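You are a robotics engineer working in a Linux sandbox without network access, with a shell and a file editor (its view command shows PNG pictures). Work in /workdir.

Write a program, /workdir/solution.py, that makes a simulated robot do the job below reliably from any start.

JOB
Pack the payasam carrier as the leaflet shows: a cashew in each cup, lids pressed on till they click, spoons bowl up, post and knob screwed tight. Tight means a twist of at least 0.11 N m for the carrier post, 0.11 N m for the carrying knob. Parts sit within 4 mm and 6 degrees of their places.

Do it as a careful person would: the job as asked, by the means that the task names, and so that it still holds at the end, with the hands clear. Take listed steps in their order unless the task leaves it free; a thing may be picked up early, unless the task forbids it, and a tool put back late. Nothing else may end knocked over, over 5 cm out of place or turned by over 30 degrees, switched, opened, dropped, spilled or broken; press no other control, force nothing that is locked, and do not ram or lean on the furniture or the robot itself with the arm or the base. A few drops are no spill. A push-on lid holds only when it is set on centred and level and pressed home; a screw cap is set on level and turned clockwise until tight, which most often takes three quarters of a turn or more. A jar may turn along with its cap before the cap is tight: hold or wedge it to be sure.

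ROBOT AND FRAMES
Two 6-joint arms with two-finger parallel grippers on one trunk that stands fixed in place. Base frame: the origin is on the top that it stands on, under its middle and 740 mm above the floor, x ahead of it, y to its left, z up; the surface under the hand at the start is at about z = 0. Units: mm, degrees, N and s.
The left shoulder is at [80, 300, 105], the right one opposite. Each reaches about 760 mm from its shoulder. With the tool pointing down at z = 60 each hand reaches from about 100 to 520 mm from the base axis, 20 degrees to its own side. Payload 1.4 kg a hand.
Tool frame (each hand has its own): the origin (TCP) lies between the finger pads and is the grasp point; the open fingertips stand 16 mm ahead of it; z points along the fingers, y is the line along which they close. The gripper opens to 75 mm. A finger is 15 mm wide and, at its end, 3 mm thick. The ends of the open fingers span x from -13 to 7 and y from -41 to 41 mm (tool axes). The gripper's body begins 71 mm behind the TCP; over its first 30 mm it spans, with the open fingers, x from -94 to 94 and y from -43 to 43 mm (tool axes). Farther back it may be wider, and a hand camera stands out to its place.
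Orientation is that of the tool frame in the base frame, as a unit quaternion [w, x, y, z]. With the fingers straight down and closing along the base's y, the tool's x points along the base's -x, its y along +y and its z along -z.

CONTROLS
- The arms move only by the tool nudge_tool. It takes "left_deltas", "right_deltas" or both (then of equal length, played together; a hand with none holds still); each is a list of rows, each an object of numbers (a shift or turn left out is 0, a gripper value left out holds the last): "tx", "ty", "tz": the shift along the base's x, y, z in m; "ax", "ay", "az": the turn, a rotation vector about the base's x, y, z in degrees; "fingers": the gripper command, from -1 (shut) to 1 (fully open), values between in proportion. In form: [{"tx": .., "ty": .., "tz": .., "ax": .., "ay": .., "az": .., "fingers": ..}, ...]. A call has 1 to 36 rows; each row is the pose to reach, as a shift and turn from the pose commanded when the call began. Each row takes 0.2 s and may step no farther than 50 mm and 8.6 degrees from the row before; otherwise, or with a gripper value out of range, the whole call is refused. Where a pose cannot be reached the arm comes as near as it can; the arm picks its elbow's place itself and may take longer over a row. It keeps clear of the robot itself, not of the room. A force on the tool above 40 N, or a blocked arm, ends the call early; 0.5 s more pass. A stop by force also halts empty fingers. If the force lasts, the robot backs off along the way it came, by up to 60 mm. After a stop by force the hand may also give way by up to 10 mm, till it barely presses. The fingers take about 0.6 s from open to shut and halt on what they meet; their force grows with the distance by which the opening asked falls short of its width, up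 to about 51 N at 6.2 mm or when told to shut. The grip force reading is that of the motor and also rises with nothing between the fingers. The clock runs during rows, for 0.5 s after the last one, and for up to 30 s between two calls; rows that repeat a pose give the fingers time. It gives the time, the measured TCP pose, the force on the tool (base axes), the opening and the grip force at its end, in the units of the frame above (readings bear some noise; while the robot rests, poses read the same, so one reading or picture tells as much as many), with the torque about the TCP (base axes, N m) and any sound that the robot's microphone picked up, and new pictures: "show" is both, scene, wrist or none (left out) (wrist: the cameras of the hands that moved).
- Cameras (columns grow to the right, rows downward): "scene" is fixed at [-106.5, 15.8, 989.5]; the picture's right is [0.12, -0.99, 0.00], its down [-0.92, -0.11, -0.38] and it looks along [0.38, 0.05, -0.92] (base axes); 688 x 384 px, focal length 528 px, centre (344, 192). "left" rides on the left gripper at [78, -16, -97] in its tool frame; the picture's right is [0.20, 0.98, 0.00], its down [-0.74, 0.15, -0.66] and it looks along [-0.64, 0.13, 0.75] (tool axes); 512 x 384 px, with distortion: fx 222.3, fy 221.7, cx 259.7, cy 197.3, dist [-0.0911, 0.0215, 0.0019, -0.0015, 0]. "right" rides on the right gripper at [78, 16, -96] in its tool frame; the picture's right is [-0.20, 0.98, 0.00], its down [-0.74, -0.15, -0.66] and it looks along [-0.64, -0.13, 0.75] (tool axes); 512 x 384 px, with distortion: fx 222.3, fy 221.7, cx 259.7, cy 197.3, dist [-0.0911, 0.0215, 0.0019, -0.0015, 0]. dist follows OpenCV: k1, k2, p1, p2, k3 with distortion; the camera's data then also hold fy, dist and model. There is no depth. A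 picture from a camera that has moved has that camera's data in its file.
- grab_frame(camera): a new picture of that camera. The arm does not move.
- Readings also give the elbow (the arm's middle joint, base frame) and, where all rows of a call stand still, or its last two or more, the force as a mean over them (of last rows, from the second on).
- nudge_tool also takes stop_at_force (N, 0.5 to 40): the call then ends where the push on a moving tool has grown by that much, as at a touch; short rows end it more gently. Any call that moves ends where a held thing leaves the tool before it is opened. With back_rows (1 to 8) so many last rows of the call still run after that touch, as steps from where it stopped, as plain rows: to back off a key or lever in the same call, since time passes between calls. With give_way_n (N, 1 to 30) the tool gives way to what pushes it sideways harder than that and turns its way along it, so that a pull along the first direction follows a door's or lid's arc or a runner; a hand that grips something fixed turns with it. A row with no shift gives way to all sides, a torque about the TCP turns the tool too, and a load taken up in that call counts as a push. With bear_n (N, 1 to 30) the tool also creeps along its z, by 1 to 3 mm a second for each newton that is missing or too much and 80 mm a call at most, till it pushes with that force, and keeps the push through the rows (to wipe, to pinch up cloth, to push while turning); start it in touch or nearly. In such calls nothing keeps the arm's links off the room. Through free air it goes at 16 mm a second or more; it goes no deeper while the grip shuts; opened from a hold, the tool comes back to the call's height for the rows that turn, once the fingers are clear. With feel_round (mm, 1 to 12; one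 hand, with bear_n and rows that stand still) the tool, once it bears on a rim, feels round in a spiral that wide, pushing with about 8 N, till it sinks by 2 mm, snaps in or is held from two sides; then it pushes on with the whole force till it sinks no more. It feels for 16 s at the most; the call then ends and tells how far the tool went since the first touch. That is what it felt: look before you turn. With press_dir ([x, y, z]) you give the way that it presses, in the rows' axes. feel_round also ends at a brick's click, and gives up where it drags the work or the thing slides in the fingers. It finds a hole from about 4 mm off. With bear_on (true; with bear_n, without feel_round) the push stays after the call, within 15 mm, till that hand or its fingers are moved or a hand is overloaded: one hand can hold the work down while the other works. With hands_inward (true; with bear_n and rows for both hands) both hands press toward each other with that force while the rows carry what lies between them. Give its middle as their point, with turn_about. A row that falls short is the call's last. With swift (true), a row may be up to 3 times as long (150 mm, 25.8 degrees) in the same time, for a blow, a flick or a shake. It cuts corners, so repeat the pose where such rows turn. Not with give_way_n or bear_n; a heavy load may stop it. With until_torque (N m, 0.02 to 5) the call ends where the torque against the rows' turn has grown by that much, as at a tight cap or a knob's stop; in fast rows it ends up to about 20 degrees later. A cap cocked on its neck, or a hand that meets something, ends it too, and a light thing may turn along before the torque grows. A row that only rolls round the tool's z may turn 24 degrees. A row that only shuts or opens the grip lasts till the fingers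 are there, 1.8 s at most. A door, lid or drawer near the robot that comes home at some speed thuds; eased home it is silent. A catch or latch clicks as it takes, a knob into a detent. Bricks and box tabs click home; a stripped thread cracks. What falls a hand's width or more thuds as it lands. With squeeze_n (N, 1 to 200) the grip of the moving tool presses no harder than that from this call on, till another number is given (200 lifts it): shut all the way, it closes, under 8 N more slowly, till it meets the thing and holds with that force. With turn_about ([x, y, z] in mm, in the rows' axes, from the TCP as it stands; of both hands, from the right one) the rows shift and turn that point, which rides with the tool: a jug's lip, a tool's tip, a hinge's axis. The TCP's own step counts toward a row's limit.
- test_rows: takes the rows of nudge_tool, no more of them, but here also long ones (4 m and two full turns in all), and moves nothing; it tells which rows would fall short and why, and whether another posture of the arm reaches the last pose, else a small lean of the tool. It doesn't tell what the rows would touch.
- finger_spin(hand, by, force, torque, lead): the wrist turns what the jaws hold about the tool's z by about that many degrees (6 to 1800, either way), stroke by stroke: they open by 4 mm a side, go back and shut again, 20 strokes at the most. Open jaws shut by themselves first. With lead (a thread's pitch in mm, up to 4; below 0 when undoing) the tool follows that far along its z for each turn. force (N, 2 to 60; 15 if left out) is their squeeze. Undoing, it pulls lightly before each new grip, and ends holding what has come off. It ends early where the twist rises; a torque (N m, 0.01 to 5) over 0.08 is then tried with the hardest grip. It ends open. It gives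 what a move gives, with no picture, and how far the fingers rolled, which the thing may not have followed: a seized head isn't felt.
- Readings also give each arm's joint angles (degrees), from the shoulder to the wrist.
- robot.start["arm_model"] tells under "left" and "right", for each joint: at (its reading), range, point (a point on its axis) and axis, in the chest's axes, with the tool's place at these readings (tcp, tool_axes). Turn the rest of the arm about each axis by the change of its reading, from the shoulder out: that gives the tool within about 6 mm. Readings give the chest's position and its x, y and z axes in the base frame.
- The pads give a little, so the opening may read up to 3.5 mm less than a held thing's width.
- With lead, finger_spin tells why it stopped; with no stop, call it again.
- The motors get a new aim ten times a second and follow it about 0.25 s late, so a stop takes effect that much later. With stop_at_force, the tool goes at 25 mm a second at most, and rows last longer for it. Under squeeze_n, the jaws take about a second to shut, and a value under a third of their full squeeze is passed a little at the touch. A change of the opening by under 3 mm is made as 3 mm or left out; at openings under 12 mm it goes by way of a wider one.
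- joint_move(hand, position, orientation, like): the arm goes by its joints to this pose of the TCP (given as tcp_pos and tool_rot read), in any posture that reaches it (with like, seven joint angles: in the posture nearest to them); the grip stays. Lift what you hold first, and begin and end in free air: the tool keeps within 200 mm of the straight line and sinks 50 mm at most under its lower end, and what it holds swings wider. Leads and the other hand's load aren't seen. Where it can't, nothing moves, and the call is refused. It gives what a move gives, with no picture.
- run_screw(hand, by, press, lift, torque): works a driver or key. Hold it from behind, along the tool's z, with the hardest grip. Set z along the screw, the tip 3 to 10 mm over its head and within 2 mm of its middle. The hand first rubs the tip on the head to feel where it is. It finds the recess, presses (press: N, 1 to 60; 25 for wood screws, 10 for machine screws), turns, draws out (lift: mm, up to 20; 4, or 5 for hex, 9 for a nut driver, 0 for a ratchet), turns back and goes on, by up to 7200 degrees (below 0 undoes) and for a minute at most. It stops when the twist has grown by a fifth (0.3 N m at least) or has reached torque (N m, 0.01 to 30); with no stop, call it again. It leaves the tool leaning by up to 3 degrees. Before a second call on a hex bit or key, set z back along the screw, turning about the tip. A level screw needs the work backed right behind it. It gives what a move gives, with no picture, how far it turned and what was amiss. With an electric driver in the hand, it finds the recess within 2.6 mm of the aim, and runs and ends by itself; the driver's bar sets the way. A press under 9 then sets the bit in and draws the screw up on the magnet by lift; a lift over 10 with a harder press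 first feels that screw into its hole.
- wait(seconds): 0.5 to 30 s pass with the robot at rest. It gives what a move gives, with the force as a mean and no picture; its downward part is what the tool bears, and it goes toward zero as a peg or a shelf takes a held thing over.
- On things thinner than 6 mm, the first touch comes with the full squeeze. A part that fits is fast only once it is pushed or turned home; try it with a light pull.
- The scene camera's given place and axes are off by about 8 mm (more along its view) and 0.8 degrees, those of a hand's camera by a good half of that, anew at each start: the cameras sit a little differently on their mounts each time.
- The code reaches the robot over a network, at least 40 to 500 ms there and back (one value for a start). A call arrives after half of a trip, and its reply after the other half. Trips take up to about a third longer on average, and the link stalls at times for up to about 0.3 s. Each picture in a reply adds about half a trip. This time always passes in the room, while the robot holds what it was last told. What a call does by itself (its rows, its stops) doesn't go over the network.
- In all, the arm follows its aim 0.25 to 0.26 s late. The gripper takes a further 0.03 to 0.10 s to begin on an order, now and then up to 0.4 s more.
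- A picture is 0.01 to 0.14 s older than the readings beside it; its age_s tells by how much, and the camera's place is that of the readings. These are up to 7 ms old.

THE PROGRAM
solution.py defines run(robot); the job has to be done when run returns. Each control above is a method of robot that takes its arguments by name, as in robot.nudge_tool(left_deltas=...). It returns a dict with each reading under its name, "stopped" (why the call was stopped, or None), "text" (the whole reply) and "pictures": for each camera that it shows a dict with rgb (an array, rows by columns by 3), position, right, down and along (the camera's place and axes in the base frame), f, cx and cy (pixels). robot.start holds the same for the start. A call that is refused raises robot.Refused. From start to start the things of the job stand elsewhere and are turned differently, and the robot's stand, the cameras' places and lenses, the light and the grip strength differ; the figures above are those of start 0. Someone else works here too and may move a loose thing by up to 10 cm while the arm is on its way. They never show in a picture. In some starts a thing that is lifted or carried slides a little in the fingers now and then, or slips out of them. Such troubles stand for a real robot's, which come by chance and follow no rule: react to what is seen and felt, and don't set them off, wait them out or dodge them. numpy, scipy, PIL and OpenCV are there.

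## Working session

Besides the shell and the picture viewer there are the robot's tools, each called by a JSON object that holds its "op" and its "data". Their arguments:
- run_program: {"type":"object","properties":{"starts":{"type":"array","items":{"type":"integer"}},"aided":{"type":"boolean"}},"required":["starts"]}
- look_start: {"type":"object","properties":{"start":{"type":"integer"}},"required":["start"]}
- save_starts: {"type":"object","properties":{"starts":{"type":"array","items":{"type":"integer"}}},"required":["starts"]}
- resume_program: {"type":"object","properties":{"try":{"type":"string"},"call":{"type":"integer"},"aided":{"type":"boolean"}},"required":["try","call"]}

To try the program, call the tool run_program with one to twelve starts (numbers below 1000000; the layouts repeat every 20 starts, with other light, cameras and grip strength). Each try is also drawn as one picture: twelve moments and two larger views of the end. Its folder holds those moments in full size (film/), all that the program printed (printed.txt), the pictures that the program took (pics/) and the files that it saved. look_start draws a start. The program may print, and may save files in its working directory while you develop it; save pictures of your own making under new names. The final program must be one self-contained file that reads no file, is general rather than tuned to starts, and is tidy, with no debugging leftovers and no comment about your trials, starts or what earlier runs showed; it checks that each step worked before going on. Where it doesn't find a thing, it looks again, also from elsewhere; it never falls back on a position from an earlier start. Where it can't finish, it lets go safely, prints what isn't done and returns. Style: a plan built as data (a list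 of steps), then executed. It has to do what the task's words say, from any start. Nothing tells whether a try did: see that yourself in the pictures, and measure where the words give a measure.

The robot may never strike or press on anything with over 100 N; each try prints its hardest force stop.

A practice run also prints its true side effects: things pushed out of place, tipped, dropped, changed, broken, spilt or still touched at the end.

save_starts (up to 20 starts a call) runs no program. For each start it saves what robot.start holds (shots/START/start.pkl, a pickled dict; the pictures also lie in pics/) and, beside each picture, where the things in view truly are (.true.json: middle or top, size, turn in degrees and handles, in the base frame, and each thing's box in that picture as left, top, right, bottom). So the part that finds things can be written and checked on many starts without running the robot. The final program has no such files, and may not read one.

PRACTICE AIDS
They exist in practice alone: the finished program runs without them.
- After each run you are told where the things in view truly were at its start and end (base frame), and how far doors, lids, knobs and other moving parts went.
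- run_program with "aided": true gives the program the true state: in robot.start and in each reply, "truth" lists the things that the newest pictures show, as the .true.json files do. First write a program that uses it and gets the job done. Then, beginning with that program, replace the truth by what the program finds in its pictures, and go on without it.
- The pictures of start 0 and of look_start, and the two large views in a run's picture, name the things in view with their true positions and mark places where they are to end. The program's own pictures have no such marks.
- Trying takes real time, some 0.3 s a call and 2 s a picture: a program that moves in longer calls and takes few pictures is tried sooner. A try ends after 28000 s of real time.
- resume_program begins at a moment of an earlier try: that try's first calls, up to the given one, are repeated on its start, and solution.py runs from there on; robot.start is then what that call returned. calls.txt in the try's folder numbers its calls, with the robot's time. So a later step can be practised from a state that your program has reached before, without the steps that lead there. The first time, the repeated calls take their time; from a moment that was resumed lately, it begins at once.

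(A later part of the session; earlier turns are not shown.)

```bash
cd /workdir && sed -n 1,420p src/e_job.py
```

```text
# --------------------------------------------------------------------- job

TILTS, AROUND = np.arange(-30, 46, 5.), np.arange(0, 360, 10.)
SWEEP = ((190, -60), (200, 80), (210, 220), (210, 360), (210, 490), (300, 430), (300, 280), (300, 130))
SWEEP_VARIANTS = ((0, 0, 10), (25, 50, -25), (-20, -60, 10), (30, -20, -5))
LOOSE_KINDS = (PLATE, CUP, LID, KNOB, WASHER, POST, SPOON, CASHEW)
NUDGED = resting(5, 0.1, 3)
DITHER = ((0, 0), (0, 0), (1.5, 0), (-1.5, 0), (0, 1.5), (0, -1.5), (3, 0), (-3, 0))
PITCH, TIGHT = 1.25, 0.18
ARMS_APART, FORK, CLAMP = 115, 9, 25
PLAINLY, ATTEMPTS = 0.29, 16


@dataclass
class Seat:
    """Where a part is set: its pose on a parent, and how far above that its foot meets the mouth."""
    parent: Body
    local: np.ndarray
    depth: float = 0
    play: float = 2

    def pose(self):
        return self.parent.pose() @ self.local if self.parent else self.local

    def offset(self, body):
        return apply(inv(self.pose()), body.place())

    def holds(self, body, sunk=0.):
        """Whether a part sits here, this far below where it was set."""
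        offset = apply(inv(self.pose()), body.middle()) - body.kind.shape.middle + sunk * UP
        if body.kind is CASHEW:
            return norm(offset[:2]) < 16 and abs(offset[2]) < 9
        local = inv(self.pose()) @ body.pose()
        if body.kind is SPOON:
            return norm(apply(local, BOWL * UP)[:2]) < 6 and abs(offset[2]) < 3
        return norm(offset[:2]) < (5 if body.kind is LID else 3.8) and abs(offset[2]) < 3 and lean(local) < 5.5


@dataclass
class Grasp:
    """A way to move a part: the arm, its tilt, its yaws on the part and at the seat, how far off the part's
    middle it closes, and how much wider than the part it opens."""
    cost: float
    body: Body = None
    arm: Arm = None
    tilt: float = 0
    take: float = 0
    leave: float = 0
    shift: np.ndarray = None
    spare: float = 0

    def opening(self):
        return jaws(self.body.kind, self.take, self.spare)

    def tool(self, height=0.):
        return frame(self.shift + height * UP) @ self.body.pose() @ gripping(self.body.kind, self.take, self.tilt)


def cheapest(grasps):
    """The best of some grasps that the robot allows."""
    ranked = sorted(grasps, key=lambda grasp: grasp.cost)[:150]
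    return next((grasp for grasp in ranked if grasp.arm.allows(grasp.tool(), grasp.opening())), Grasp(np.inf))


def jaws(kind, yaw, spare):
    """How wide the fingers open for a part."""
    if kind is CASHEW:
        return np.hypot(17 * np.cos(yaw * RAD), 25 * np.sin(yaw * RAD)) + spare
    return kind.width + spare + 0 * yaw


def gripping(kind, yaw, tilt):
    """The tool's pose in the frame of a part that it grips, with the fingers' lowest corner on the part."""
    axes, edge = pointing(yaw, tilt), np.interp(tilt, (-23, 0, 15, 45), (-7, 0, 0, 4))
    height = kind.tips + np.maximum((4 - edge) * np.sin(tilt * RAD), -(8 + edge) * np.sin(tilt * RAD))
    return frame(np.multiply.outer(height, UP) - axes @ TIP - axes[..., 0] * np.expand_dims(edge, -1), axes)


def slipping(body):
    """The doubt about a held part that may have slid or swung in the fingers."""
    shift = lever(body.local[:3, 3] - TIP + 5 * UP)
    return shift @ spread(2, 0.3, 3, 1, 6, 2) @ shift.T


def settling(body):
    """The doubt about a part that was let go and may have dropped or tipped a little."""
    if body.kind is CASHEW:
        return spread(4, 4, 2, 4, 4, 15)
    if body.kind is SPOON:
        shift = lever((DECK - TUBE_TOP) * UP)
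        return shift @ spread(1.5, 0.5, 0.2, 2, 4, 3) @ shift.T
    return spread(2, 2, 2.5, 4, 4, 4)


def straying(body):
    """The doubt about a part that is about to be taken and may have been nudged since it was last seen."""
    if body.kind is SPOON:
        return settling(body) + (body.parent is None) * NUDGED
    return resting(5, 0.1, 45) if body.kind is CASHEW else NUDGED


class Job:
    def __init__(self, robot):
        self.room = Room(robot)
        self.arms, self.packed, self.done = self.room.arms, {}, []
        self.tried, self.undo, self.dropped, self.apart = [], None, None, ARMS_APART

    # ---- finding things

    def park(self, arm):
        """Takes a hand to its own side, backing it away first where the other arm keeps it from rising."""
        place = np.array([210, 400 * arm.side, 180])
        for _ in range(3):
            if norm(arm.place() - place) > 30:
                self.room.travel(arm, frame(place, pointing(20 * arm.side, 12)), pace=40)
            if norm(arm.place() - place) < 80:
                return
            arm.drive(arm.reaching(frame((0, 25 * arm.side, 0)) @ arm.pose(), roughly=True))

    def call(self, arm):
        """Makes room for this arm."""
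        self.park(self.room.other(arm))

    def nearest(self, place):
        return min(self.arms, key=lambda arm: norm(place - arm.chain.points[0]))

    def inspect(self, arm, place, back, height, yaw, tilt=15, doubts=None):
        """Looks at a place from above, turned by yaw from the arm's own heading."""
        yaw += arm.heading(place)
        return self.room.view(arm, place * [1, 1, 0] + spin(yaw) @ (-back, 0, height), yaw, tilt, doubts)

    def find_carrier(self, arm):
        room = self.room
        middle = room.carrier.place()[1] if room.carrier else 0
        for y, z in ((60, 190), (-60, 190), (160, 190), (0, 210), (-130, 180), (250, 190)):
            shot = room.view(arm, (190, middle + y * arm.side, z), -20 * arm.side, 10)
            if room.sees_carrier(shot) or room.catch_carrier(shot):
                return
        raise Trouble('the carrier was not found')

    def calibrate(self, arm):
        """Has a camera see the carrier from several sides."""
        room, seen = self.room, 0
        self.call(arm)
        self.find_carrier(arm)
        for back, height, yaw, tilt in ((60, 190, 0, 15), (15, 140, 45, 25), (15, 140, -45, 25)) * 3:
            shot = self.inspect(arm, room.carrier.place(), back, height, yaw, tilt)
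            seen = seen + 1 if shot.shows(room.carrier) else int(room.catch_carrier(shot))
            if seen == 3:
                return
        raise Trouble(f'the {arm.name} camera cannot follow the carrier')

    def sweep(self, arm, ahead, aside, tilt):
        """Pictures of this arm's half of the table."""
        self.call(arm)
        return [self.room.view(arm, (x + ahead, (y + aside) * arm.side, 175), -25 * arm.side * (y < 100), tilt)
                for x, y in SWEEP]

    def notice(self, shots):
        """Adds the things that are still missing and that these shots show; the post may pass for a spoon till then."""
        room = self.room
        for kind in LOOSE_KINDS:
            missing = kind.count - len(room.all(kind))
            if not missing:
                continue
            cov = spread(4, 3, 0.5, 2, 3, 1) if kind is SPOON else resting(3.5, 0.2, 15 * (kind is CASHEW))
            mistaken = room.all(SPOON) + room.all(STAND) if kind is POST else []
            found = [(score, room.backing(kind, pose, cov, shots, mistaken), pose)
                     for score, pose in room.search(kind, shots, missing + 3, mistaken) if score > 0.09]
            for score, support, pose in sorted(found, key=lambda f: -f[0] * f[1] ** 2)[:missing]:
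                if support > kind.clear and score * support > 0.04:
                    room.forget(body for body in mistaken if norm(body.place() - pose[:3, 3]) < 30)
                    room.add(kind, pose, cov)
                    say('NOTICED', kind.name, pose[:3, 3].round(), round(score, 2), round(support, 2))
                    if kind is SPOON and all(norm(b.place() - pose[:3, 3]) > 20 for b in room.all(STAND)):
                        room.add(STAND, frame(pose[:3, 3] - (3, 0, 0)), resting(3))

    def survey(self):
        room, shots = self.room, []
        for arm in self.arms:
            seen = 0
            for yaw, opening in ((25, 75), (25, 50), (10, 62), (40, 75), (0, 55), (30, 65)):
                if seen < 3:
                    room.travel(arm, frame((270, 260 * arm.side, 230), pointing(-yaw * arm.side, 45)), opening, 40)
                    arm.grip(opening)
                    seen += room.see_fingers(arm)
            self.park(arm)
        for arm in self.arms:
            self.calibrate(arm)
            shots += self.sweep(arm, *SWEEP_VARIANTS[0])
        room.find_trays(shots)
        self.notice(shots)
        self.recount(shots)
        self.hunt(lambda: [k for k in LOOSE_KINDS if k is not CASHEW and len(room.all(k)) < k.count], 2)
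        far = np.median([b.place()[0] for b in room.all(SPOON)] or room.carrier.place()[0] + 100)
        room.leaflet = np.array([far + 45, room.carrier.place()[1], 0])

    def recount(self, shots):
        """The spoons and the post are so thin that these shots only tell where to take more of them from close by."""
        room = self.room
        places = [body.place() for body in room.all(SPOON)]
        if places:
            shots = shots + self.surround(np.median(places, 0))
            room.forget(room.all(POST) + room.all(SPOON) + room.all(STAND))
            self.notice(shots)

    def hunt(self, wanted, rounds):
        """Sweeps the table from other viewpoints for as long as some kinds are wanted."""
        for variant in (SWEEP_VARIANTS[1:] + SWEEP_VARIANTS[:1])[:rounds]:
            for arm in self.arms[::1 if {CUP, CASHEW} & set(wanted()) else -1]:
                if wanted():
                    self.notice(self.sweep(arm, *variant))

    def loose(self, kind):
        return [body for body in self.room.all(kind) if body not in self.packed.values()]

    def in_tube(self, body):
        """Whether this is a spoon on the carrier: steel before steel, which only the fingers can tell to be gone."""
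        return body.kind is SPOON and self.room.aboard(body)

    def lose(self, body, pose):
        """Marks a part as one to be sought round this pose."""
        body.attach(None, pose, NUDGED)
        body.misses = 3

    def doubt(self, kind):
        """Has the loose parts of a kind sought anew."""
        for body in self.loose(kind):
            body.misses += 3

    def surround(self, place):
        """Pictures of a place from three sides."""
        arm = self.nearest(place)
        self.call(arm)
        far = norm((place - arm.chain.points[0])[:2]) > 230
        return [self.inspect(arm, place, 50 if far else -50, 175, yaw, 10 if far else -20) for yaw in (-40, 0, 40)]

    def keep_carrier(self):
        """Finds the carrier again if it is no longer seen where it was."""
        if self.room.carrier.misses > 1:
            arm = self.nearest(self.room.carrier.place())
            self.call(arm)
            self.find_carrier(arm)

    def take_stock(self, kind):
        """Forgets what is no longer seen, and searches until a loose thing of this kind is known."""
        room = self.room
        self.keep_carrier()
        for body in [b for k in LOOSE_KINDS if k is kind or k is not SPOON for b in self.loose(k)]:
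            if body.misses > 2 and not self.in_tube(body):
                say('LOST', body.kind.name, body.place().round())
                room.forget([body])
                self.notice(self.surround(body.place()))
        self.hunt(lambda: [] if self.loose(kind) else [kind], 4)
        if not self.loose(kind):
            raise Missing(f'no {kind.name} was found')

    # ---- choosing grasps

    def elbow_room(self, arm, body, tools, yaws, spare, inside=None):
        """How far the open hand stays from other things at each of these poses, and the shut one from the rims."""
        opened, shut = (hand_cloud(arm, jaws(body.kind, yaws, wider)) for wider in (spare - 1, min(spare, 0)))
        clear = self.room.clearance(tools, opened, [body, inside])
        return np.minimum(clear, self.room.clearance(tools, shut, self.room.bodies)) if body.kind.low else clear

    def costs(self, arm, body, pose, yaws, rise, spare, inside=None):
        """What it costs to open and shut the hand round a part at this pose, for each yaw and tilt."""
        room = self.room
        yaw, tilt = (grid.ravel() for grid in np.meshgrid(yaws, TILTS, indexing='ij'))
        tools = pose @ gripping(body.kind, yaw, tilt)
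        margin = arm.postures(np.array([tools, raised(tools, rise)]))[1].reshape(2, -1).min(0)
        fits = margin > 2
        cost, tools = np.full(len(tools), np.inf), tools[fits]
        if fits.any():
            points = apply(tools, hand_cloud(arm, jaws(body.kind, yaw[fits], spare)))
            clear = self.elbow_room(arm, body, tools, yaw[fits], spare, inside)
            cramped = np.max([keep - norm((points - each.chain.points[0])[..., :2], axis=2).min(1)
                              for each, keep in ((arm, 85), (room.other(arm), 140))], 0)
            aside = wrapped(bearing(tools[:, :3, 1]) - 90 - arm.heading(pose[:3, 3]))
            cost[fits] = (np.maximum(9 - margin[fits], 0) ** 2 / 8 + np.maximum(8 - clear, 0) ** 2 / 4
                          + np.maximum(cramped / 10, 0) ** 2 + (aside / 60) ** 2
                          + np.where((clear < 0) | (cramped > 42), np.inf, 0))
        return cost.reshape(len(yaws), -1)

    def failures(self, near):
        """The grasps, with their headings, that this step has already tried at a place."""
        return [(grasp, heading) for grasp, place, heading in self.tried if norm(place - near) < 25]

    def grasps(self, body, start, seat):
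        """The ways for either arm to move a part from a pose to a seat; those like one that failed cost more."""
        kind, found = body.kind, []
        takes = np.array(kind.sides, float) if kind.sides else AROUND
        leaves, headings = takes if kind is SPOON else AROUND, takes + bearing(start[:3, 0])
        gap, away = self.room.nearest_rim(start[:3, 3])
        fits = [(0 * away, kind.spare)]
        if kind.low and gap < kind.width / 2 + 23:
            fits = [(run * away, spare) for run in (0, 3, 6) for spare in {kind.spare, 10}]
        for arm in self.arms:
            leaving = self.costs(arm, body, seat.pose(), leaves, seat.depth + 10, 11,
                                 seat.parent if kind is CASHEW else None)
            liking = ((TILTS - 12) / 13) ** 2 + 2 * body.misses + sum(
                0.5 + 3 * np.exp(-(wrapped(headings[:, None] - heading) / 30) ** 2 - ((TILTS - grasp.tilt) / 20) ** 2)
                for grasp, heading in self.failures(start[:3, 3]) if grasp.arm is arm)
            for shift, spare in fits:
                along, across, _ = abs(np.transpose(shift @ spin(headings))[..., None])
                cost = self.costs(arm, body, frame(shift) @ start, takes, 42 if kind is SPOON else 15, spare)
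                cost += liking + leaving.min(0)
                cost += (along / 3) ** 2 + (5 * across / spare) ** 2 + (kind.spare - spare) / 3
                cost += (kind is CASHEW) * np.sin(takes[:, None] * RAD) ** 2 * (1 + along)
                cost += np.where((across < spare / 2 - 1) & (along < (7 if kind is CASHEW else 4)), 0, np.inf)
                found += [Grasp(cost[i, k], body, arm, TILTS[k], takes[i], leaves[leaving[:, k].argmin()], shift, spare)
                          for i, k in np.argwhere(cost < np.inf)]
        return found

    def clear_spot(self, body):
        """The seat on the table, between the arms, that has most room round it."""
        room = self.room
        spots = np.array([(x, y, 0.) for x in range(150, 261, 20) for y in range(-100, 101, 20)])
        x, y, _, radius = room.obstacles([body]).T
        room_left = (np.hypot(spots[:, :1] - x, spots[:, 1:2] - y) - radius).min(1) - body.kind.shape.radius
        spot = spots[np.argmax(np.minimum(room_left, 40) - 0.05 * norm(spots - (200, 0, 0), axis=1))]
        return Seat(None, frame(spot + room.floor(spot) * UP))

    def spare_seat(self, body):
        """Where a part can be left for a while: a spoon in a free tube, anything else on the table."""
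        if body.kind is not SPOON:
            return self.clear_spot(body)
        seats = [self.seat(step) for step in PLAN if step.kind is SPOON and step not in self.packed]
        return min(seats, key=lambda seat: seat.pose()[1, 3])

    def route(self, kind, seat):
        """How to move a loose part, and where to: its seat, or a stop where it is taken anew."""
        bodies = self.loose(kind)
        bodies = [body for body in bodies if self.room.aboard(body)] or bodies
        direct = cheapest(grasp for body in bodies for grasp in self.grasps(body, body.pose(), seat))
        routes = [(direct.cost, direct, seat)]
        for body in bodies if direct.cost > 7 else ():
            stop = self.spare_seat(body)
            if norm(stop.offset(body)) > 15:
                first = cheapest(self.grasps(body, body.pose(), stop))
                onward = min((grasp.cost for grasp in self.grasps(body, stop.pose(), seat)), default=np.inf)
                routes.append((first.cost + onward + 5, first, stop))
        return min(routes, key=lambda route: route[0])

    # ---- taking and leaving

    def take(self, grasp):
        room, arm, body, kind, aim = self.room, grasp.arm, grasp.body, grasp.body.kind, grasp.tool
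        above = kind.shape.height - kind.tips
        close = min(above, 25) + 6

        def check():
            before = bearing(body.pose()[:3, 0])
            shot = room.look(arm, {body: straying(body)})
            if not (shot.shows(body) or self.in_tube(body) and room.sees_carrier(shot)):
                body.misses += 3
                raise Trouble(f'the {kind.name} is not where it was')
            if not kind.sides:
                grasp.take += before - bearing(body.pose()[:3, 0])

        self.call(arm)
        for each in self.arms:
            each.clicked = False
        self.tried.append((grasp, body.place(), grasp.take + bearing(body.pose()[:3, 0])))
        room.travel(arm, aim(above + 25), max(grasp.opening(), 0 if kind is CASHEW else 45))
        check()
        if self.elbow_room(arm, body, aim(), grasp.take, grasp.spare)[0] < -2:
            raise Trouble(f'there is no room for the fingers at the {kind.name}')
        arm.drive(arm.reaching(aim(close)), 12, grasp.opening())
        arm.settle(aim(close), 1.5, TIP)
        check()
        last = 0 if not kind.low else 4 if self.elbow_room(arm, body, aim(), grasp.take, grasp.spare)[0] > 5 else close
        if last < close:
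            arm.drive(arm.reaching(aim(last + 2)), 8)
            arm.settle(aim(last), 1.2, TIP)
            room.look(arm)
        arm.settle(aim(last), 0.7 if last == close else 1.1, TIP)
        if last:
            arm.descend(aim())
        self.pinch(arm, body)
        arm.drive(arm.reaching(raised(arm.pose(), np.array([14, 28, 42] if kind is SPOON else [15]))), 8)
        self.watch(arm)
        say('  depth', apply(inv(body.local), TIP)[2].round(1))
        if kind is WASHER and apply(inv(body.local), TIP)[2] > kind.shape.height / 2:
            self.undo = grasp, None
            raise Trouble('the washer hangs too low in the fingers')

    def shove(self, body):
        """Pushes a hemmed-in part along the rim, with the fingers as a fork; returns whether there was a way."""
        room, arm, start, found = self.room, self.nearest(body.place()), body.pose(), []
        off = room.nearest_rim(body.place())[1]
        veer = np.outer((3, 3, 6, 11, 16), off) * (body.kind is WASHER)

        def track(way):
            return frame(np.outer((-22, 0, 15, 32, 50), way) + veer)

        for way in np.outer((1, -1), np.cross(UP, off)):
            yaws = bearing(way) - bearing(start[:3, 0]) + np.add.outer((0, 180), (-10, 0, 10)).ravel()
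            cost = sum(self.costs(arm, body, shift @ start, yaws, 15, -FORK) for shift in track(way)[::2])
            found += [Grasp(cost[i, k] + (TILTS[k] / 13) ** 2, body, arm, TILTS[k], yaws[i], 0, veer[0] - 22 * way, -FORK)
                      for i, k in np.argwhere(cost < np.inf) if way @ unit(body.place() - arm.chain.points[0]) > -0.3]
        grasp = cheapest(found)
        if grasp.cost == np.inf:
            return False
        say('SHOVE', body.place().round(), round(grasp.cost, 1), grasp.tilt, round(wrapped(grasp.take + bearing(body.pose()[:3, 0]))), grasp.shift.round())
        shifts = track(unit(veer[0] - grasp.shift)) @ frame(-grasp.shift)
        self.call(arm)
        room.travel(arm, grasp.tool(30), grasp.opening())
        room.look(arm)
        arm.settle(grasp.tool(14), 1.2, TIP)
        arm.drive(arm.reaching(shifts @ grasp.tool(0.5)), 5)
        arm.rise(45)
        self.lose(body, shifts[-1] @ start)
        return True

    def shut(self, arm, body):
        kind = body.kind
        arm.grip(0, squeeze_n=kind.squeeze)
```

```bash
cd /workdir && sed -n 420,895p src/e_job.py
```

```text
        arm.grip(0, squeeze_n=kind.squeeze)
        arm.grip(0)
        if not kind.width - kind.give < arm.width < kind.width + kind.give / 3:
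            self.room.belief.loosen(body, resting(2, 0.1, 5))
            if kind is CASHEW or kind is SPOON and arm.width < 1:
                self.lose(body, body.pose())
            raise Trouble(f'the fingers closed to {arm.width} mm on the {kind.name}')

    def pinch(self, arm, body):
        """Shuts the fingers on a part, which they centre between their pads."""
        kind = body.kind
        self.shut(arm, body)
        local = inv(arm.pose()) @ body.pose()
        pinch = apply(local, (kind.tips + 5) * UP)
        local = twisted(local, np.array([0, -pinch[1], 0, 0, 0, 0]), pinch)
        axis = local[:3, 2]
        local = twisted(local, np.r_[0, 0, 0, np.cross(axis, unit(axis * [1, 0, 1])) / RAD], pinch * [1, 0, 1])
        shift = lever(local[:3, 3] - pinch)
        cov = shift @ spread(0.8, 0.3, 0.8, 0.6, 1.5, 1) @ shift.T
        if kind is CASHEW:
            cov += spread(1, 1, 1, 6, 6, 6)
        body.attach(arm, arm.pose() @ local, cov)
        arm.held = body

    def clamp(self, arm):
        """Squeezes a soft part so that it cannot swing; it is then too far out of shape to be followed in pictures."""
        arm.grip(0, squeeze_n=CLAMP)
        arm.held.squashed = True
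        say('  clamped', arm.width)

    def holding(self, arm):
        return arm.held and arm.width > arm.held.kind.width - arm.held.kind.give - 2

    def watch(self, arm, helper=None, doubts=None):
        """Checks that the part is still in the fingers and how it sits there, from two sides if there is a helper."""
        room, body = self.room, arm.held
        if not self.holding(arm):
            raise Trouble(f'the {body.kind.name} slipped out of the fingers')
        room.belief.loosen(body, slipping(body) * (0.15 if helper else 0.01))
        shot = room.look(arm, {} if helper and body.kind is SPOON else {body: slipping(body), **(doubts or {})})
        return room.look(helper, {body: slipping(body)}) if helper else shot

    def bring_helper(self, grasp, seat):
        """Sets the idle hand where its camera sees the seat from the side; None if there is no such place."""
        room, arm, helper = self.room, grasp.arm, self.room.other(grasp.arm)
        self.apart, arm.hindered = self.apart + 15 * arm.hindered, False
        target, heading = seat.pose()[:3, 3], helper.heading(seat.pose()[:3, 3])
        work = np.array([self.carrying(grasp, seat, height) for height in np.linspace(0, seat.depth + 70, 4)])
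        busy, cloud = np.vstack(arm.chain.bones(arm.reaching(work))), hand_cloud(helper, FULL_OPENING)
        poses = np.array([frame(target * [1, 1, 0] + spin(heading + yaw) @ (-back, 0, 0) + height * UP,
                                pointing(heading + yaw, tilt))
                          for back in (95, 115, 135, 160, 190) for height in (125, 150)
                          for tilt in (45, 35, 25, 15, 0) for yaw in (0, 20, -20, 40, -40)])
        joints, margin = helper.postures(poses)
        fits = (margin > 5) & (norm((poses[:, :3, 3] - helper.chain.points[0])[:, :2], axis=1) > 110)
        for pose, bones in zip(poses[fits], helper.chain.bones(joints[fits])):
            hidden = arm.held.kind is SPOON and room.behind_knob(target, (pose @ helper.camera.local)[:3, 3])
            if hidden or cdist(bones, busy).min() < self.apart or room.clearance(pose, cloud)[0] < 18:
                continue
            path = room.course(helper, pose, FULL_OPENING)
            passed = np.vstack(np.linspace([helper.joints, *path[:-1]], path, 6))
            if cdist(np.vstack(helper.chain.bones(passed)), busy).min() > self.apart - 15:
                helper.drive(path, 35, FULL_OPENING)
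                say('  helper', np.flatnonzero((poses == pose).all((1, 2))), round(cdist(bones, busy).min()))
                return helper

    def carrying(self, grasp, seat, height, aside=(0, 0)):
        """The tool's pose that has the held part upright, this far above its seat, and the fingers off the table."""
        body, goal = grasp.arm.held, seat.pose()
        axes = spin(bearing(goal[:3, 0])) @ pointing(grasp.leave, grasp.tilt)
        place = apply(goal, spin(grasp.leave) @ (*aside, height))
        if body.kind is not CASHEW:
            axes = righting(axes @ body.local[:3, 2], 20 if seat.parent else 6) @ axes
        pose = frame(place - axes @ body.local[:3, 3], axes)
        return raised(pose, max(self.room.floor(place) + height - apply(pose, TIP)[2], 0))

    def lower(self, grasp, seat, height, aside=(0, 0), pace=3):
        grasp.arm.drive(grasp.arm.reaching(self.carrying(grasp, seat, height, aside)), pace, pressing=True)

    def stir(self, grasp, seat, height):
        """Circles under light pressure, to let the part find its mouth."""
        ways = [(r * c, r * s) for r, c, s in zip((1.5, 2, 2, 2, 2, 2, 2, 0), *arc(0, 420, 8))]
        grasp.arm.drive(grasp.arm.reaching(np.array([self.carrying(grasp, seat, height, way) for way in ways])),
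                        1.5, pressing=True)

    def hover(self, grasp, seat):
        """Carries the held part to above its seat, and makes sure that the carrier is still there."""
        room, arm = self.room, grasp.arm
        for _ in range(3):
            height = max(seat.depth + 18, TUBE_TOP + 12 - seat.pose()[2, 3])
            room.travel(arm, self.carrying(grasp, seat, height), pace=25)
            if room.sees_carrier(self.watch(arm, doubts={room.carrier: NUDGED})):
                return
            say('  CARRIER?')
            self.find_carrier(arm)
        raise Trouble('the carrier cannot be made out')

    def insert(self, grasp, seat):
        """Lines the held part up over its seat and lets it down, until it goes in; returns the helper, if any."""
        arm, mouth = grasp.arm, seat.depth
        body = arm.held
        self.hover(grasp, seat)
        helper = self.bring_helper(grasp, seat)
        self.watch(arm, helper)
        if body.kind is WASHER:
            self.clamp(arm)
        start = body.local
        for aside in DITHER:
            slid = between(start, body.local)
            if body.kind is not SPOON and (abs(slid[4]) > 20 or slid[2] < -7):
                raise Trouble(f'the {body.kind.name} has shifted in the fingers')
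            arm.drive(arm.reaching(self.carrying(grasp, seat, mouth + 8, aside)), 8)
            if helper and arm.hindered:
                self.call(arm)
                helper = self.bring_helper(grasp, seat)
            arm.settle(self.carrying(grasp, seat, mouth + 4, aside), 1.8, body.local[:3, 3])
            self.watch(arm, helper)
            arm.settle(self.carrying(grasp, seat, mouth + 3, aside), seat.play, body.local[:3, 3])
            probe = max(mouth - 8, -3)
            self.lower(grasp, seat, probe, aside)
            say('  first', seat.offset(body).round(1), round(lean(body.pose()), 1), arm.force)
            if seat.offset(body)[2] > max(mouth - 3, 3) and body.kind is not SPOON:
                self.stir(grasp, seat, probe)
                say('  stirred', seat.offset(body).round(1), round(lean(body.pose()), 1), arm.force)
            self.watch(arm, helper)
            say('  seen', seat.offset(body).round(1), round(lean(body.pose()), 1))
            if body.kind is SPOON:
                if seat.offset(body)[2] < mouth - 3.5 and norm(seat.offset(body)[:2]) < 7:
                    self.prop(grasp, seat)
                    return helper
                continue
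            for push in (3, 6):
                if 1.2 < seat.offset(body)[2] < mouth - 2.5 and lean(body.pose()) < 10:
                    self.lower(grasp, seat, -push, pace=4)
                    self.watch(arm, helper)
                    say('  second', seat.offset(body).round(1), round(lean(body.pose()), 1), arm.force)
            if seat.holds(body):
                return helper
        raise Trouble(f'the {body.kind.name} does not go in')

    def dip(self, grasp, seat):
        """Holds a cashew just inside its cup, so high that the fingers can open without meeting the wall."""
        arm = grasp.arm
        self.hover(grasp, seat)
        for height in (seat.depth + 8, seat.depth):
            arm.settle(self.carrying(grasp, seat, height), seat.play, arm.held.local[:3, 3], 6)
            self.watch(arm)
        say('  seen', seat.offset(arm.held).round(1), round(lean(arm.held.pose()), 1))

    def set_down(self, grasp, seat):
        """Stands the held part on the table."""
        arm = grasp.arm
        self.room.travel(arm, self.carrying(grasp, seat, 25), pace=25)
        self.watch(arm)
        arm.drive(arm.reaching(self.carrying(grasp, seat, 12)), 8)
        arm.settle(self.carrying(grasp, seat, 9), 2, arm.held.local[:3, 3])
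        self.lower(grasp, seat, -2)

    def bring(self, grasp, seat):
        """Puts the held part on a seat and returns a shot of it there."""
        body = grasp.arm.held
        approach = self.set_down if not seat.parent else self.dip if body.kind is CASHEW else self.insert
        helper = approach(grasp, seat)
        shot = self.let_go(grasp.arm, seat)
        if self.in_tube(body):
            side = helper and self.room.look(helper, {body: settling(body)})
            shot = side if side and side.shows(body) else self.review(grasp.arm, body, 0)
        return shot

    def prop(self, grasp, seat):
        """Stands a spoon flat against that wall of its tube which its bowl weighs to, so that it stays upright."""
        arm, body, goal = grasp.arm, grasp.arm.held, seat.pose()
        bowl = apply(body.local, BOWL * UP)

        def foot_first(height):
            pose = self.carrying(grasp, seat, height, (TUBE_PLAY + 2.5, 0))
            return twisted(pose, np.r_[0, 0, 0, -1.7 * goal[:3, 1]], apply(pose, body.local[:3, 3]))

        self.lower(grasp, seat, 18, pace=4)
        arm.drive(arm.reaching(np.array([foot_first(12), foot_first(5)])), 3)
        arm.settle(foot_first(4), 1.2, bowl)
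        say('  slid', seat.offset(body).round(1), round(lean(body.pose()), 1), arm.force)
        for height in (0.5, -2.5):
            arm.drive(arm.reaching(foot_first(height)), 3, pressing=True)
        say('  down', seat.offset(body).round(1), (apply(inv(seat.pose()), apply(arm.pose(), bowl))).round(1), arm.force)
        for _ in range(10):
            x, y, _ = apply(inv(goal) @ arm.pose(), bowl)
            if x > TUBE_PLAY + 1.1:
                break
            arm.drive(arm.edging(bowl, goal[:3, :3] @ (min(TUBE_PLAY + 2.2 - x, 1.8), -y / 2, 0)))
        say('  canted', seat.offset(body).round(1), (apply(inv(seat.pose()), apply(arm.pose(), bowl))).round(1), arm.force)
        if seat.offset(body)[2] > 15:
            raise Trouble('the spoon sticks in its tube')

    def let_go(self, arm, seat):
        body, arm.held = arm.held, None
        arm.drive(arm.joints)
        pose = body.pose()
        arm.grip({CASHEW: arm.width + 7, SPOON: 36}.get(body.kind, body.kind.width + 10))
        rest = {CASHEW: seat.offset(body) * [1, 1, 0], SPOON: (TUBE_PLAY, 0, 0)}.get(body.kind, seat.offset(body) / 2)
        place = apply(seat.pose(), rest)
        body.attach(seat.parent, frame(place, righting(pose[:3, 2]) @ pose[:3, :3]), settling(body) / 4)
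        return self.withdraw(arm, body)

    def withdraw(self, arm, body):
        arm.rise(body.kind.shape.height - body.kind.tips + 15)
        return self.room.look(arm, {body: settling(body)})

    def review(self, arm, body, yaw):
        """Looks at a part on the carrier from one side."""
        self.call(arm)
        return self.inspect(arm, body.place(), 25, max(150, body.middle()[2] + 70), yaw, 5, {body: settling(body)})

    def confirm(self, arm, shot, body, seat, sunk=0.):
        """Raises if a part is seen out of its seat, or missed there; in doubt it is looked at from other sides."""
        for yaw in (30, -30, 0, None):
            say('  placed', seat.offset(body).round(1), apply(inv(seat.pose()) @ body.pose(), BOWL * UP)[:2].round(1) if body.kind is SPOON else '', round(lean(body.pose()), 1), shot.fits.get(body) and round(shot.fits[body].support, 2))
            seen = shot.shows(body, PLAINLY) and (body.kind is not CASHEW or shot.shows(seat.parent))
            if seen and seat.holds(body, sunk):
                return
            if yaw is not None:
                shot = self.review(arm, body, yaw)
        if body.kind is CASHEW and seat.parent.misses > 2:
            raise Missing('the cup has left its ring')
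        if body.kind is SPOON or body.kind is not CASHEW and (body.misses > 2 or not seat.holds(body, sunk)):
            raise Trouble(f'the {body.kind.name} does not sit right')

    def home(self, body):
        """The seat that a loose part can be put back on, if any."""
        if body.kind not in (SPOON, CASHEW) and not self.room.aboard(body):
            return Seat(None, frame(body.place(), spin(bearing(body.pose()[:3, 0]))))

    def set_aside(self, anywhere):
        """Frees the hand of a part that could not be placed, where it lay or, failing that, on a spare seat."""
        grasp, home = self.undo
        arm, body, self.undo = grasp.arm, grasp.body, (grasp, None)
        self.call(arm)
        seat = home or (self.clear_spot if anywhere else self.spare_seat)(body)
        yaws = np.array([grasp.take]) if home or seat.parent else arm.heading(seat.pose()[:3, 3]) + AROUND
        yaw = yaws[self.costs(arm, body, seat.pose(), yaws, 25, 11)[:, TILTS == grasp.tilt].argmin()]
        self.bring(Grasp(0, body, arm, grasp.tilt, yaw, yaw), seat)

    def fallen(self, seat):
        """The part that last slipped out of the fingers, if it is seen to have dropped into this seat."""
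        body, self.dropped = self.dropped, None
        if not body or norm(seat.offset(body)[:2]) > 12:
            return None
        lost, place = body.pose(), apply(seat.pose(), seat.offset(body) * [1, 1, 0] * (body.kind is CASHEW))
        body.attach(seat.parent, frame(place, lost[:3, :3]), settling(body) / 4)
        shots = [self.review(self.nearest(place), body, yaw) for yaw in (30, -30, 0)]
        say('  fallen?', body.kind.name, [s.fits.get(body) and round(s.fits[body].support, 2) for s in shots], seat.offset(body).round(1), round(lean(body.pose()), 1), seat.holds(body))
        seen = sum(shot.shows(body, PLAINLY) for shot in shots) > 1
        if not (seen or self.in_tube(body)):
            self.lose(body, lost)
        return body if seen and seat.holds(body) else None

    def move(self, kind, seat):
        """Brings a loose part to a seat, handing it over on the way if that is easier."""
        for _ in range(4):
            self.take_stock(kind)
            cost, grasp, stop = self.route(kind, seat)
            body = grasp.body or self.loose(kind)[0]
            if kind in (CASHEW, WASHER) and (cost > 20 or len(self.failures(body.place())) > 1) and self.shove(body):
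                continue
            if cost == np.inf:
                self.doubt(kind)
                raise Trouble(f'no arm can bring a {kind.name} there')
            say('ROUTE', kind.name, body.place().round(), stop.pose()[:3, 3].round(), round(grasp.cost, 1), grasp.arm.name, grasp.tilt, round(wrapped(grasp.take + bearing(body.pose()[:3, 0]))), grasp.leave, grasp.shift.round(), 'direct' if stop is seat else 'relay')
            self.undo = grasp, self.home(body)
            self.take(grasp)
            say('  width', grasp.arm.width)
            shot = self.bring(grasp, stop)
            if stop is seat:
                self.confirm(grasp.arm, shot, body, seat)
                return body
        raise Trouble(f'the {kind.name} did not get to its seat')

    def recover(self, anywhere=False):
        """After a mishap, sets down what is still held and gets both hands free."""
        for arm in self.arms:
            body = arm.held
            if body:
                arm.grip(0)
            if self.holding(arm):
                arm.rise(15)
                self.set_aside(anywhere)
                continue
            if body:
                arm.held, self.dropped = None, body
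                self.lose(body, frame(body.place() * [1, 1, 0], spin(bearing(body.pose()[:3, 0]))))
            arm.grip(min(arm.width + 12, FULL_OPENING))
            arm.rise(np.clip(150 - arm.place()[2], 0, 45))

    # ---- fastening

    def best_swing(self, body):
        """The arm, tilt and yaws that give the widest stroke round a part."""
        found = []
        for arm in self.arms:
            yaws = arm.heading(body.place()) + np.arange(100, -101, -5.)
            costs = self.costs(arm, body, frame(body.place()), yaws, 5, body.kind.spare)
            costs -= ((yaws - yaws[20]) / 60)[:, None] ** 2
            for tilt, cost in zip(TILTS, costs.T):
                blocked = np.r_[-1, np.flatnonzero(cost > 2), len(yaws)]
                k = np.diff(blocked).argmax()
                span = yaws[blocked[k] + 1:blocked[k + 1]][:35]
                found.append((len(span) - abs(tilt - 3) / 5, arm, tilt, span))
        return max(found, key=lambda swing: swing[0])[1:]

    def stroke(self, arm, body, yaws, around):
        """Grips a part and turns it through these yaws; returns how far it got and whether it resisted."""
        room, kind = self.room, body.kind
        arm.drive(arm.reaching(around(np.linspace(self.yaw(arm, yaws), yaws[0], len(yaws)))), 12)
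        room.look(arm)
        arm.settle(around(yaws[0]), 1.6, TIP)
        self.shut(arm, body)
        turns = (yaws[1:] - yaws[0])[:, None] * [0, 0, PITCH / 360, 0, 0, 1]
        path = arm.reaching(np.array([twisted(arm.pose(), twist, body.place()) for twist in turns]))
        limit = dict(bear_n=6, press_dir=[0, 0, -1], until_torque=TIGHT) if yaws[1] < yaws[0] else {}
        resisted = 'torque' in (arm.drive(path, **limit)['stopped'] or '')
        turned = yaws[0] - self.yaw(arm, yaws)
        arm.grip(kind.width + 14)
        body.local[2, 3] -= turned / 360 * PITCH
        room.belief.loosen(body, spread(0.1, 0.1, 0.4, 0.1, 0.1, 0))
        room.belief.loosen(room.carrier, resting(0.6, 0, 0.5))
        room.look(arm, {room.carrier: resting(3, 0.1, 15)})
        return turned, resisted

    def yaw(self, arm, near):
        return wrapped(bearing(arm.pose()[:3, 1]) - 90 - np.mean(near)) + np.mean(near)

    def screw(self, body, seat, sink):
        """Turns a part clockwise, stroke by stroke, until it is down and resists."""
        room, kind = self.room, body.kind
        arm, tilt, yaws = self.best_swing(body)
        if len(yaws) < 4:
            raise Trouble(f'no arm can turn the {kind.name}')
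        say('SWING', arm.name, tilt, round(yaws[0]), round(yaws[-1]))

        def around(yaw):
            return frame(body.place()) @ gripping(kind, yaw, tilt + 0 * yaw)

        self.call(arm)
        room.travel(arm, raised(around(yaws[0]), kind.shape.height - kind.tips + 15), kind.width + 16)
        if not room.sees_carrier(room.look(arm, {room.carrier: NUDGED})):
            room.carrier.misses += 2
            raise Trouble('the carrier is not where it was')
        arm.drive(arm.reaching(raised(around(yaws[0]), np.array([20, 10, 2]))), 8)
        total, stops = 0, 0
        while stops < 2 and total < sink / PITCH * 360 + 900:
            turned, resisted = self.stroke(arm, body, yaws, around)
            total, stops = total + max(turned, 20), stops + 1 if resisted else 0
            say('  stroke', round(turned), resisted, seat.offset(body).round(2), round(lean(body.pose()), 1), arm.torque, room.carrier.place().round(1), round(bearing(room.carrier.pose()[:3, 0]), 1))
        if seat.offset(body)[2] > 2.5 - sink:
            for _ in range(int(min(total, 900) / np.ptp(yaws)) + 1):
                self.stroke(arm, body, yaws[::-1], around)
            self.withdraw(arm, body)
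            raise Misfit(f'the {kind.name} does not run down its thread')
        self.confirm(arm, self.withdraw(arm, body), body, seat, sink)

    def press(self, body, seat, sink):
        """Presses a lid home with the shut fingertips, harder and harder until it clicks."""
        room, arm = self.room, self.nearest(body.place())
        top = apply(body.pose(), (0, 0, body.kind.shape.height))
        axes = np.array([pointing(arm.heading(top) + yaw, tilt)
                         for tilt in TILTS[TILTS >= 0] for yaw in (0, 20, -20, 40, -40)])
        poses = frame(top - axes @ TIP, axes)
        clear = room.clearance(poses, hand_cloud(arm, 0), [body, seat.parent])
        pose = poses[np.argmax((arm.postures(raised(poses, 15))[1] > 6) & (clear > 8))]

        def aim(height):
            return frame(apply(body.pose(), (body.kind.shape.height + height) * UP) - top) @ pose

        self.call(arm)
        room.travel(arm, aim(25), 30)
        if not room.sees_carrier(room.look(arm, {room.carrier: NUDGED})):
            room.carrier.misses += 2
            raise Trouble('the carrier is not where it was')
        arm.drive(arm.reaching(aim(6)), 8, 0)
        arm.grip(0, squeeze_n=25)
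        arm.settle(aim(3), 1.2, TIP)
        for force in (12, 18, 24, 30, 30):
            arm.command([arm.joints + arm.lag] * 12, bear_n=force, press_dir=[0, 0, -1])
            say('  press', force, (apply(arm.pose(), TIP) - top).round(1), arm.force)
            if arm.clicked:
                break
        arm.rise(25)
        arm.grip(FULL_OPENING)
        if not arm.clicked:
            room.look(arm, {body: settling(body)})
            raise Misfit('the lid does not click')
        body.attach(seat.parent, raised(seat.pose(), -sink), spread(*[0.3] * 6))

    # ---- steps

    def seat(self, step):
        parent = self.packed[step.on] if step.on else self.room.carrier
        return Seat(parent, frame(step.at), step.depth, step.play)

    def do(self, step):
        seat = self.seat(step)
        if step not in self.packed:
            self.packed[step] = self.fallen(seat) or self.move(step.kind, seat)
        if step.fasten:
            self.keep_carrier()
            step.fasten(self, self.packed[step], seat, step.sink)
        self.done.append(step)

    def attempt(self, step):
        """Does a step, beginning it anew after each mishap; returns whether it got done."""
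        self.tried, self.apart = [], ARMS_APART
        for mishaps in range(ATTEMPTS):
            try:
                if mishaps:
                    self.recover()
                self.do(step)
                return True
            except (Trouble, self.room.robot.Refused) as trouble:
                say('TROUBLE', trouble)
                print(f'{step.text}: {trouble}')
                if isinstance(trouble, Missing):
                    break
                if isinstance(trouble, Misfit):
                    self.packed.pop(step, None)
        return False

    def leave(self):
        """Lets go safely and takes both hands away."""
        for tidy, how in ((self.recover, False), (self.recover, True), *((self.park, arm) for arm in self.arms)):
            try:
                tidy(how)
            except (Trouble, self.room.robot.Refused) as trouble:
                print(trouble)


@dataclass(frozen=True)
class Step:
    """One part to pack: where it is set, on the carrier or on an earlier step's part, and what then fastens it."""
    text: str
    kind: Kind
    at: tuple
    depth: float
    play: float = 0.6
    on: 'Step' = None
    fasten: object = None
    sink: float = 0


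THE_POST = Step('post screwed on the stud', POST, (0, 0, DECK + 5.4), 5.6, fasten=Job.screw, sink=4.8)
THE_CUPS = [Step(f'cup {n} in its ring', CUP, (*ring, DECK + 1), RING_TOP - DECK - 1, 1.0)
            for n, ring in enumerate(RINGS, 1)]
PLAN = [
    THE_POST,
    *THE_CUPS,
    *(Step(f'cashew in cup {n}', CASHEW, (0, 0, 40), 8, 2, cup) for n, cup in enumerate(THE_CUPS, 1)),
    *(Step(f'lid pressed on cup {n}', LID, (0, 0, 46.8), 7.8, 0.7, cup, Job.press, 1.2)
      for n, cup in enumerate(THE_CUPS, 1)),
    Step('keeper plate on the post', PLATE, (0, 0, 60.2), 31.8, on=THE_POST),
    Step('washer on the post', WASHER, (0, 0, 71.8), 20.2, on=THE_POST),
    Step('knob screwed on the post', KNOB, (0, 0, 86.8), 5.4, on=THE_POST, fasten=Job.screw, sink=6.6),
    *(Step(f'spoon in tube {n}', SPOON, (*tube, DECK + 0.5), TUBE_TOP - DECK, 0.8) for n, tube in enumerate(TUBES, 1)),
]


def run(robot):
    job = Job(robot)
    try:
        job.survey()
        for step in PLAN:
            if not job.attempt(step):
                break
    except (Trouble, robot.Refused) as trouble:
        print(trouble)
    job.leave()
    missing = [step.text for step in PLAN if step not in job.done]
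    print('Not done: ' + '; '.join(missing) if missing else 'The carrier is packed.')
```

```bash
cd /workdir && cat dev/ed.py dev/x9.py dev/rp3.py && cat src/z_dev.py && ls runs/048_start279 | head -30
```

```text
def sub(f,a,b,n=1):
    f='/workdir/src/'+f; s=open(f).read(); assert s.count(a)>=1,(f,a); open(f,'w').write(s.replace(a,b) if n==0 else s.replace(a,b,n))
def cut(f,a,b,new):
    f='/workdir/src/'+f; s=open(f).read(); i=s.index(a); j=s.index(b,i+1) if b else len(s); open(f,'w').write(s[:i]+new+s[j:])
_CANDS = [('035_start23', 735, 15), ('035_start25', 647, 15), ('035_start20', 766, 15), ('035_start21', 741, 15)]
def experiment(robot):
    def gap(c):
        try: j = resume(*c[:2])
        except FileNotFoundError: return 999
        return sum(norm(a.reading[:3, 3] - robot.start[a.name + '_tcp_pos']) for a in j.arms)
    c = min(_CANDS, key=gap); print(c, gap(c))
    job = resume(*c[:2]); globals()["ATTEMPTS"] = 5
    for step in PLAN[:c[2]]:
        if step not in job.done and not job.attempt(step): break
    job.leave(); print('done', len(job.done))
"""replay a run from a checkpoint: exec this, then job = replay(RUN, n, end); finish(job) raises End"""
import sys, os, glob, pickle
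os.makedirs('/tmp/rp', exist_ok=True); os.chdir('/tmp/rp')
exec(open(os.environ.get('PROG', '/workdir/dev/prog.py')).read() + open('/workdir/src/z_dev.py').read())
np.set_printoptions(suppress=True, linewidth=200)
class End(BaseException): pass
class Replay:
    Refused = KeyError
    def __init__(s, run, n, end, base=0):
        s.d = f'/workdir/runs/{run}'; s.start, s.log = pickle.load(open(s.d + '/log.pkl', 'rb')); s.i = n - base; s.end = end - base
        s.k = sum(l[0] == 'grab_frame' for l in s.log[:s.i]) - 1
        s.files = sorted((f for f in glob.glob(s.d + '/pics/*.png') if '/000_' not in f), key=lambda f: int(f.split('/')[-1].split('_')[0]))
    def __getattr__(s, name):
        if name.startswith('_'): raise AttributeError(name)
        def call(**kw):
            if s.i >= min(s.end, len(s.log)): raise End
            n, k, rep = s.log[s.i]; s.i += 1
            if n != name: print('DIVERGED', s.i, n, name); raise End
            if n == 'grab_frame':
                s.k += 1; c = kw['camera']; p = dict(rep['pictures'][c]); s.file = s.files[s.k]; p['rgb'] = cv2.imread(s.file)[:, :, ::-1].copy(); s.pic = p; return {**rep, 'pictures': {c: p}}
            return rep
        return call
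def replay(run, n, end):
    global REC, RP
    RP = Replay(run, n, end); REC = _Rec(RP); return resume(run, n)
def ckpts(run): return {l.split(' ', 2)[2].strip(): int(l.split()[0]) for l in open(f'/workdir/runs/{run}/trace.txt') if ' CKPT ' in l}
def _draw(*a): pass
def ckpt(*a): pass
def say(*a): pass


import pickle as _pk, time as _tm, traceback as _tb, io as _io
class _Rec:
    def __init__(s, robot):
        s._r, s.log, s.start, s.Refused, s.base = robot, [], robot.start, robot.Refused, 0
    def __getattr__(s, name):
        if name.startswith('_'): raise AttributeError(name)
        f = getattr(s._r, name)
        def call(**kw):
            rep = f(**kw); keep = dict(rep)
            if rep.get('pictures'):
                keep['pictures'] = {c: {**p, 'rgb': None} for c, p in rep['pictures'].items()}
            s.log.append((name, kw, keep))
            odd = [l for l in rep['text'].split('\n') if l and not l.startswith(('left_', 'right_', 'left joints', 'right joints', 'time', 'chest', 'pic', 'truth'))]
            key = ' '.join(odd)[:60]; same = key == getattr(s, '_key', None) and 'reach' in key; s._key = key
            if name not in ('grab_frame', 'test_rows') and (rep['stopped'] or odd) and not same: say('  !', ' | '.join(odd)[:300], [k for k in rep if 'sound' in k or 'heard' in k])
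            return rep
        return call
_KINDS = {k.name: k for k in list(globals().values()) if isinstance(k, Kind)}
_CLS = {k: v for k, v in globals().items() if isinstance(v, type) and v.__module__ == __name__}
def say(*a):
    with open('trace.txt', 'a') as f: print(REC.base + len(REC.log), *a, file=f)
def _dump(obj, name):
    class P(_pk.Pickler):
        def persistent_id(s, o):
            if isinstance(o, Kind): return 'K' + o.name
            if isinstance(o, _Rec): return 'R'
            if isinstance(o, Step): return 'S%d' % PLAN.index(o)
            if isinstance(o, type) and _CLS.get(o.__name__) is o: return 'C' + o.__name__
    with open(name, 'wb') as f: P(f).dump(obj)
def _load(name):
    class U(_pk.Unpickler):
        def persistent_load(s, p): return REC if p == 'R' else PLAN[int(p[1:])] if p[0] == 'S' else (_KINDS if p[0] == 'K' else _CLS)[p[1:]]
    return U(open(name, 'rb')).load()
def ckpt(job, name=''):
    n = REC.base + len(REC.log); _dump(job, f'ck_{n}.pkl'); say('CKPT', name)
def resume(run, n):
    REC.base = n; job = _load(f'/workdir/runs/{run}/ck_{n}.pkl')
    for k, v in dict(done=list(job.packed), tried=[], undo=None, dropped=None).items(): job.__dict__.setdefault(k, v)
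    return job
def truth(name, near):
    for n, kw, r in REC.log[::-1]:
        if n == 'grab_frame' and r.get('truth'):
            c = [t for t in r['truth'] if name in t['name']]
            if c:
                t = min(c, key=lambda t: norm(np.array(t['centre']) - near)); return t['centre'], t['tilt'], t['yaw']
            return
_NAMES = dict(cup='payasam cup', lid='cup lid', post='carrier post', knob='knob', washer='washer', plate='keeper', spoon='spoon', cashew='cashew')
_CAR = [None]
def _err(room, b):
    c = truth('carrier base', 0); _CAR[0] = c = c or _CAR[0]
    t = truth(_NAMES[b.kind.name], b.middle())
    if not (t and c and room.carrier): return ''
    e = b.middle() - room.carrier.middle() - (np.array(t[0]) - c[0])
    return f'ERR{e.round(0)} {t[1]}/{lean(b.pose()):.0f}' if norm(e) < 40 else ''
def _true(job, step):
    b = job.packed.get(step); c = truth('carrier base', 0) or _CAR[0]
    t = b and truth(_NAMES[b.kind.name], b.middle())
    if t and c:
        at = np.array(step.at, float) + (step.on.at if step.on else 0)
        d = np.array(t[0]) - apply(frame(np.array(c[0]) * [1, 1, 0], spin(wrapped(c[2], 90))), at)
        say('TRUE', b.kind.name, d[:2].round(1), t[0][2], 'tilt', t[1], 'yaw', round(wrapped(t[2] - c[2], 90)))
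def finish(job):
    for step in PLAN:
        if step not in job.done and not job.attempt(step): break
    job.leave(); print('done', len(job.done))
_attempt = Job.attempt
def _attempt2(self, step):
    if not self.done and not self.packed: ckpt(self, 'survey')
    say('STEP', PLAN.index(step), step.text); r = _attempt(self, step); _true(self, step); ckpt(self, f'after {PLAN.index(step)} {r}'); return r
Job.attempt = _attempt2
def _draw(room, shot, s=1.5):
    im = cv2.resize(np.clip((shot.image / 20) ** 2 - 8, 0, 255).astype(np.uint8)[:, :, ::-1], None, fx=s, fy=s, interpolation=cv2.INTER_CUBIC); tx = []
    for b, f in shot.fits.items():
        P = outline(shot, b.kind.shape, b.pose(), room.screens(shot, b), 4)[0]
        if not len(P) or not f: continue
        U = shot.project(P)
        for u, v in U: cv2.circle(im, (int((u + .5) * s * 16 - 8), int((v + .5) * s * 16 - 8)), 7, (0, 255, 0) if f.support > b.kind.clear else (0, 0, 255), -1, cv2.LINE_AA, 4)
    im = im[::-1, ::-1].copy(); n = REC.base + len(REC.log)
    cv2.putText(im, str(n), (5, 20), 0, .7, (0, 0, 255), 2); cv2.imwrite(f'o_{n:04d}.jpg', im, [1, 88])
_look = Room.look
def _look2(self, arm, doubts=None):
    before = {b: b.local.copy() for b in self.bodies}; p0 = arm.place()
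    shot = _look(self, arm, doubts); _draw(self, shot)
    say('  look', arm.name[0], (arm.place() - p0).round(1), *[f'{b.kind.name}:{f.support:.2f}/{f.share:.1f}' + (f'>{between(before[b], b.local).round(1)}' if norm(between(before[b], b.local)) > 1 else '') for b, f in shot.fits.items() if f and (b in (doubts or {}) or b is arm.held or b is self.carrier or f.support < b.kind.clear and f.share > .5 or norm(between(before[b], b.local)) > 3)], *[_err(self, a.held) for a in self.arms if a.held])
    return shot
Room.look = _look2
_read = Arm.read
def _read2(self, reply):
    self.force, self.torque = (np.array(reply[self.name + k]) for k in ('_ft_force', '_ft_torque')); _read(self, reply)
Arm.read = _read2
_settle = Arm.settle
def _settle2(self, goal, tolerance, point=(0, 0, 0), *a, **k):
    n = len(REC.log); e0 = apply(self.pose(), point) - apply(goal, point); r = _settle(self, goal, tolerance, point, *a, **k)
    say('  settle', len(REC.log) - n, e0.round(1), '->', (apply(self.pose(), point) - apply(goal, point)).round(1), between(goal, self.pose())[3:].round(1)); return r
Arm.settle = _settle2
_run = run
def run(robot):
    np.set_printoptions(suppress=True, linewidth=200)
    rec, t0, c0 = _Rec(robot), _tm.time(), _tm.process_time()
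    globals()['REC'] = rec
    try: globals().get('experiment', _run)(rec)
    except Exception: say(_tb.format_exc()); print(_tb.format_exc()[-600:])
    _pk.dump((dict(robot.start), rec.log), open('log.pkl', 'wb'))
    print('real', round(_tm.time() - t0), 'cpu', round(_tm.process_time() - c0))
calls.txt
ck_1046.pkl
ck_1253.pkl
ck_1353.pkl
ck_1399.pkl
ck_1451.pkl
ck_1492.pkl
ck_229.pkl
ck_285.pkl
ck_316.pkl
ck_352.pkl
ck_397.pkl
ck_444.pkl
ck_471.pkl
ck_496.pkl
ck_539.pkl
ck_596.pkl
ck_642.pkl
ck_703.pkl
ck_75.pkl
ck_769.pkl
ck_817.pkl
film
film.png
log.pkl
o_0022.jpg
o_0024.jpg
o_0026.jpg
o_0028.jpg
o_0030.jpg
```

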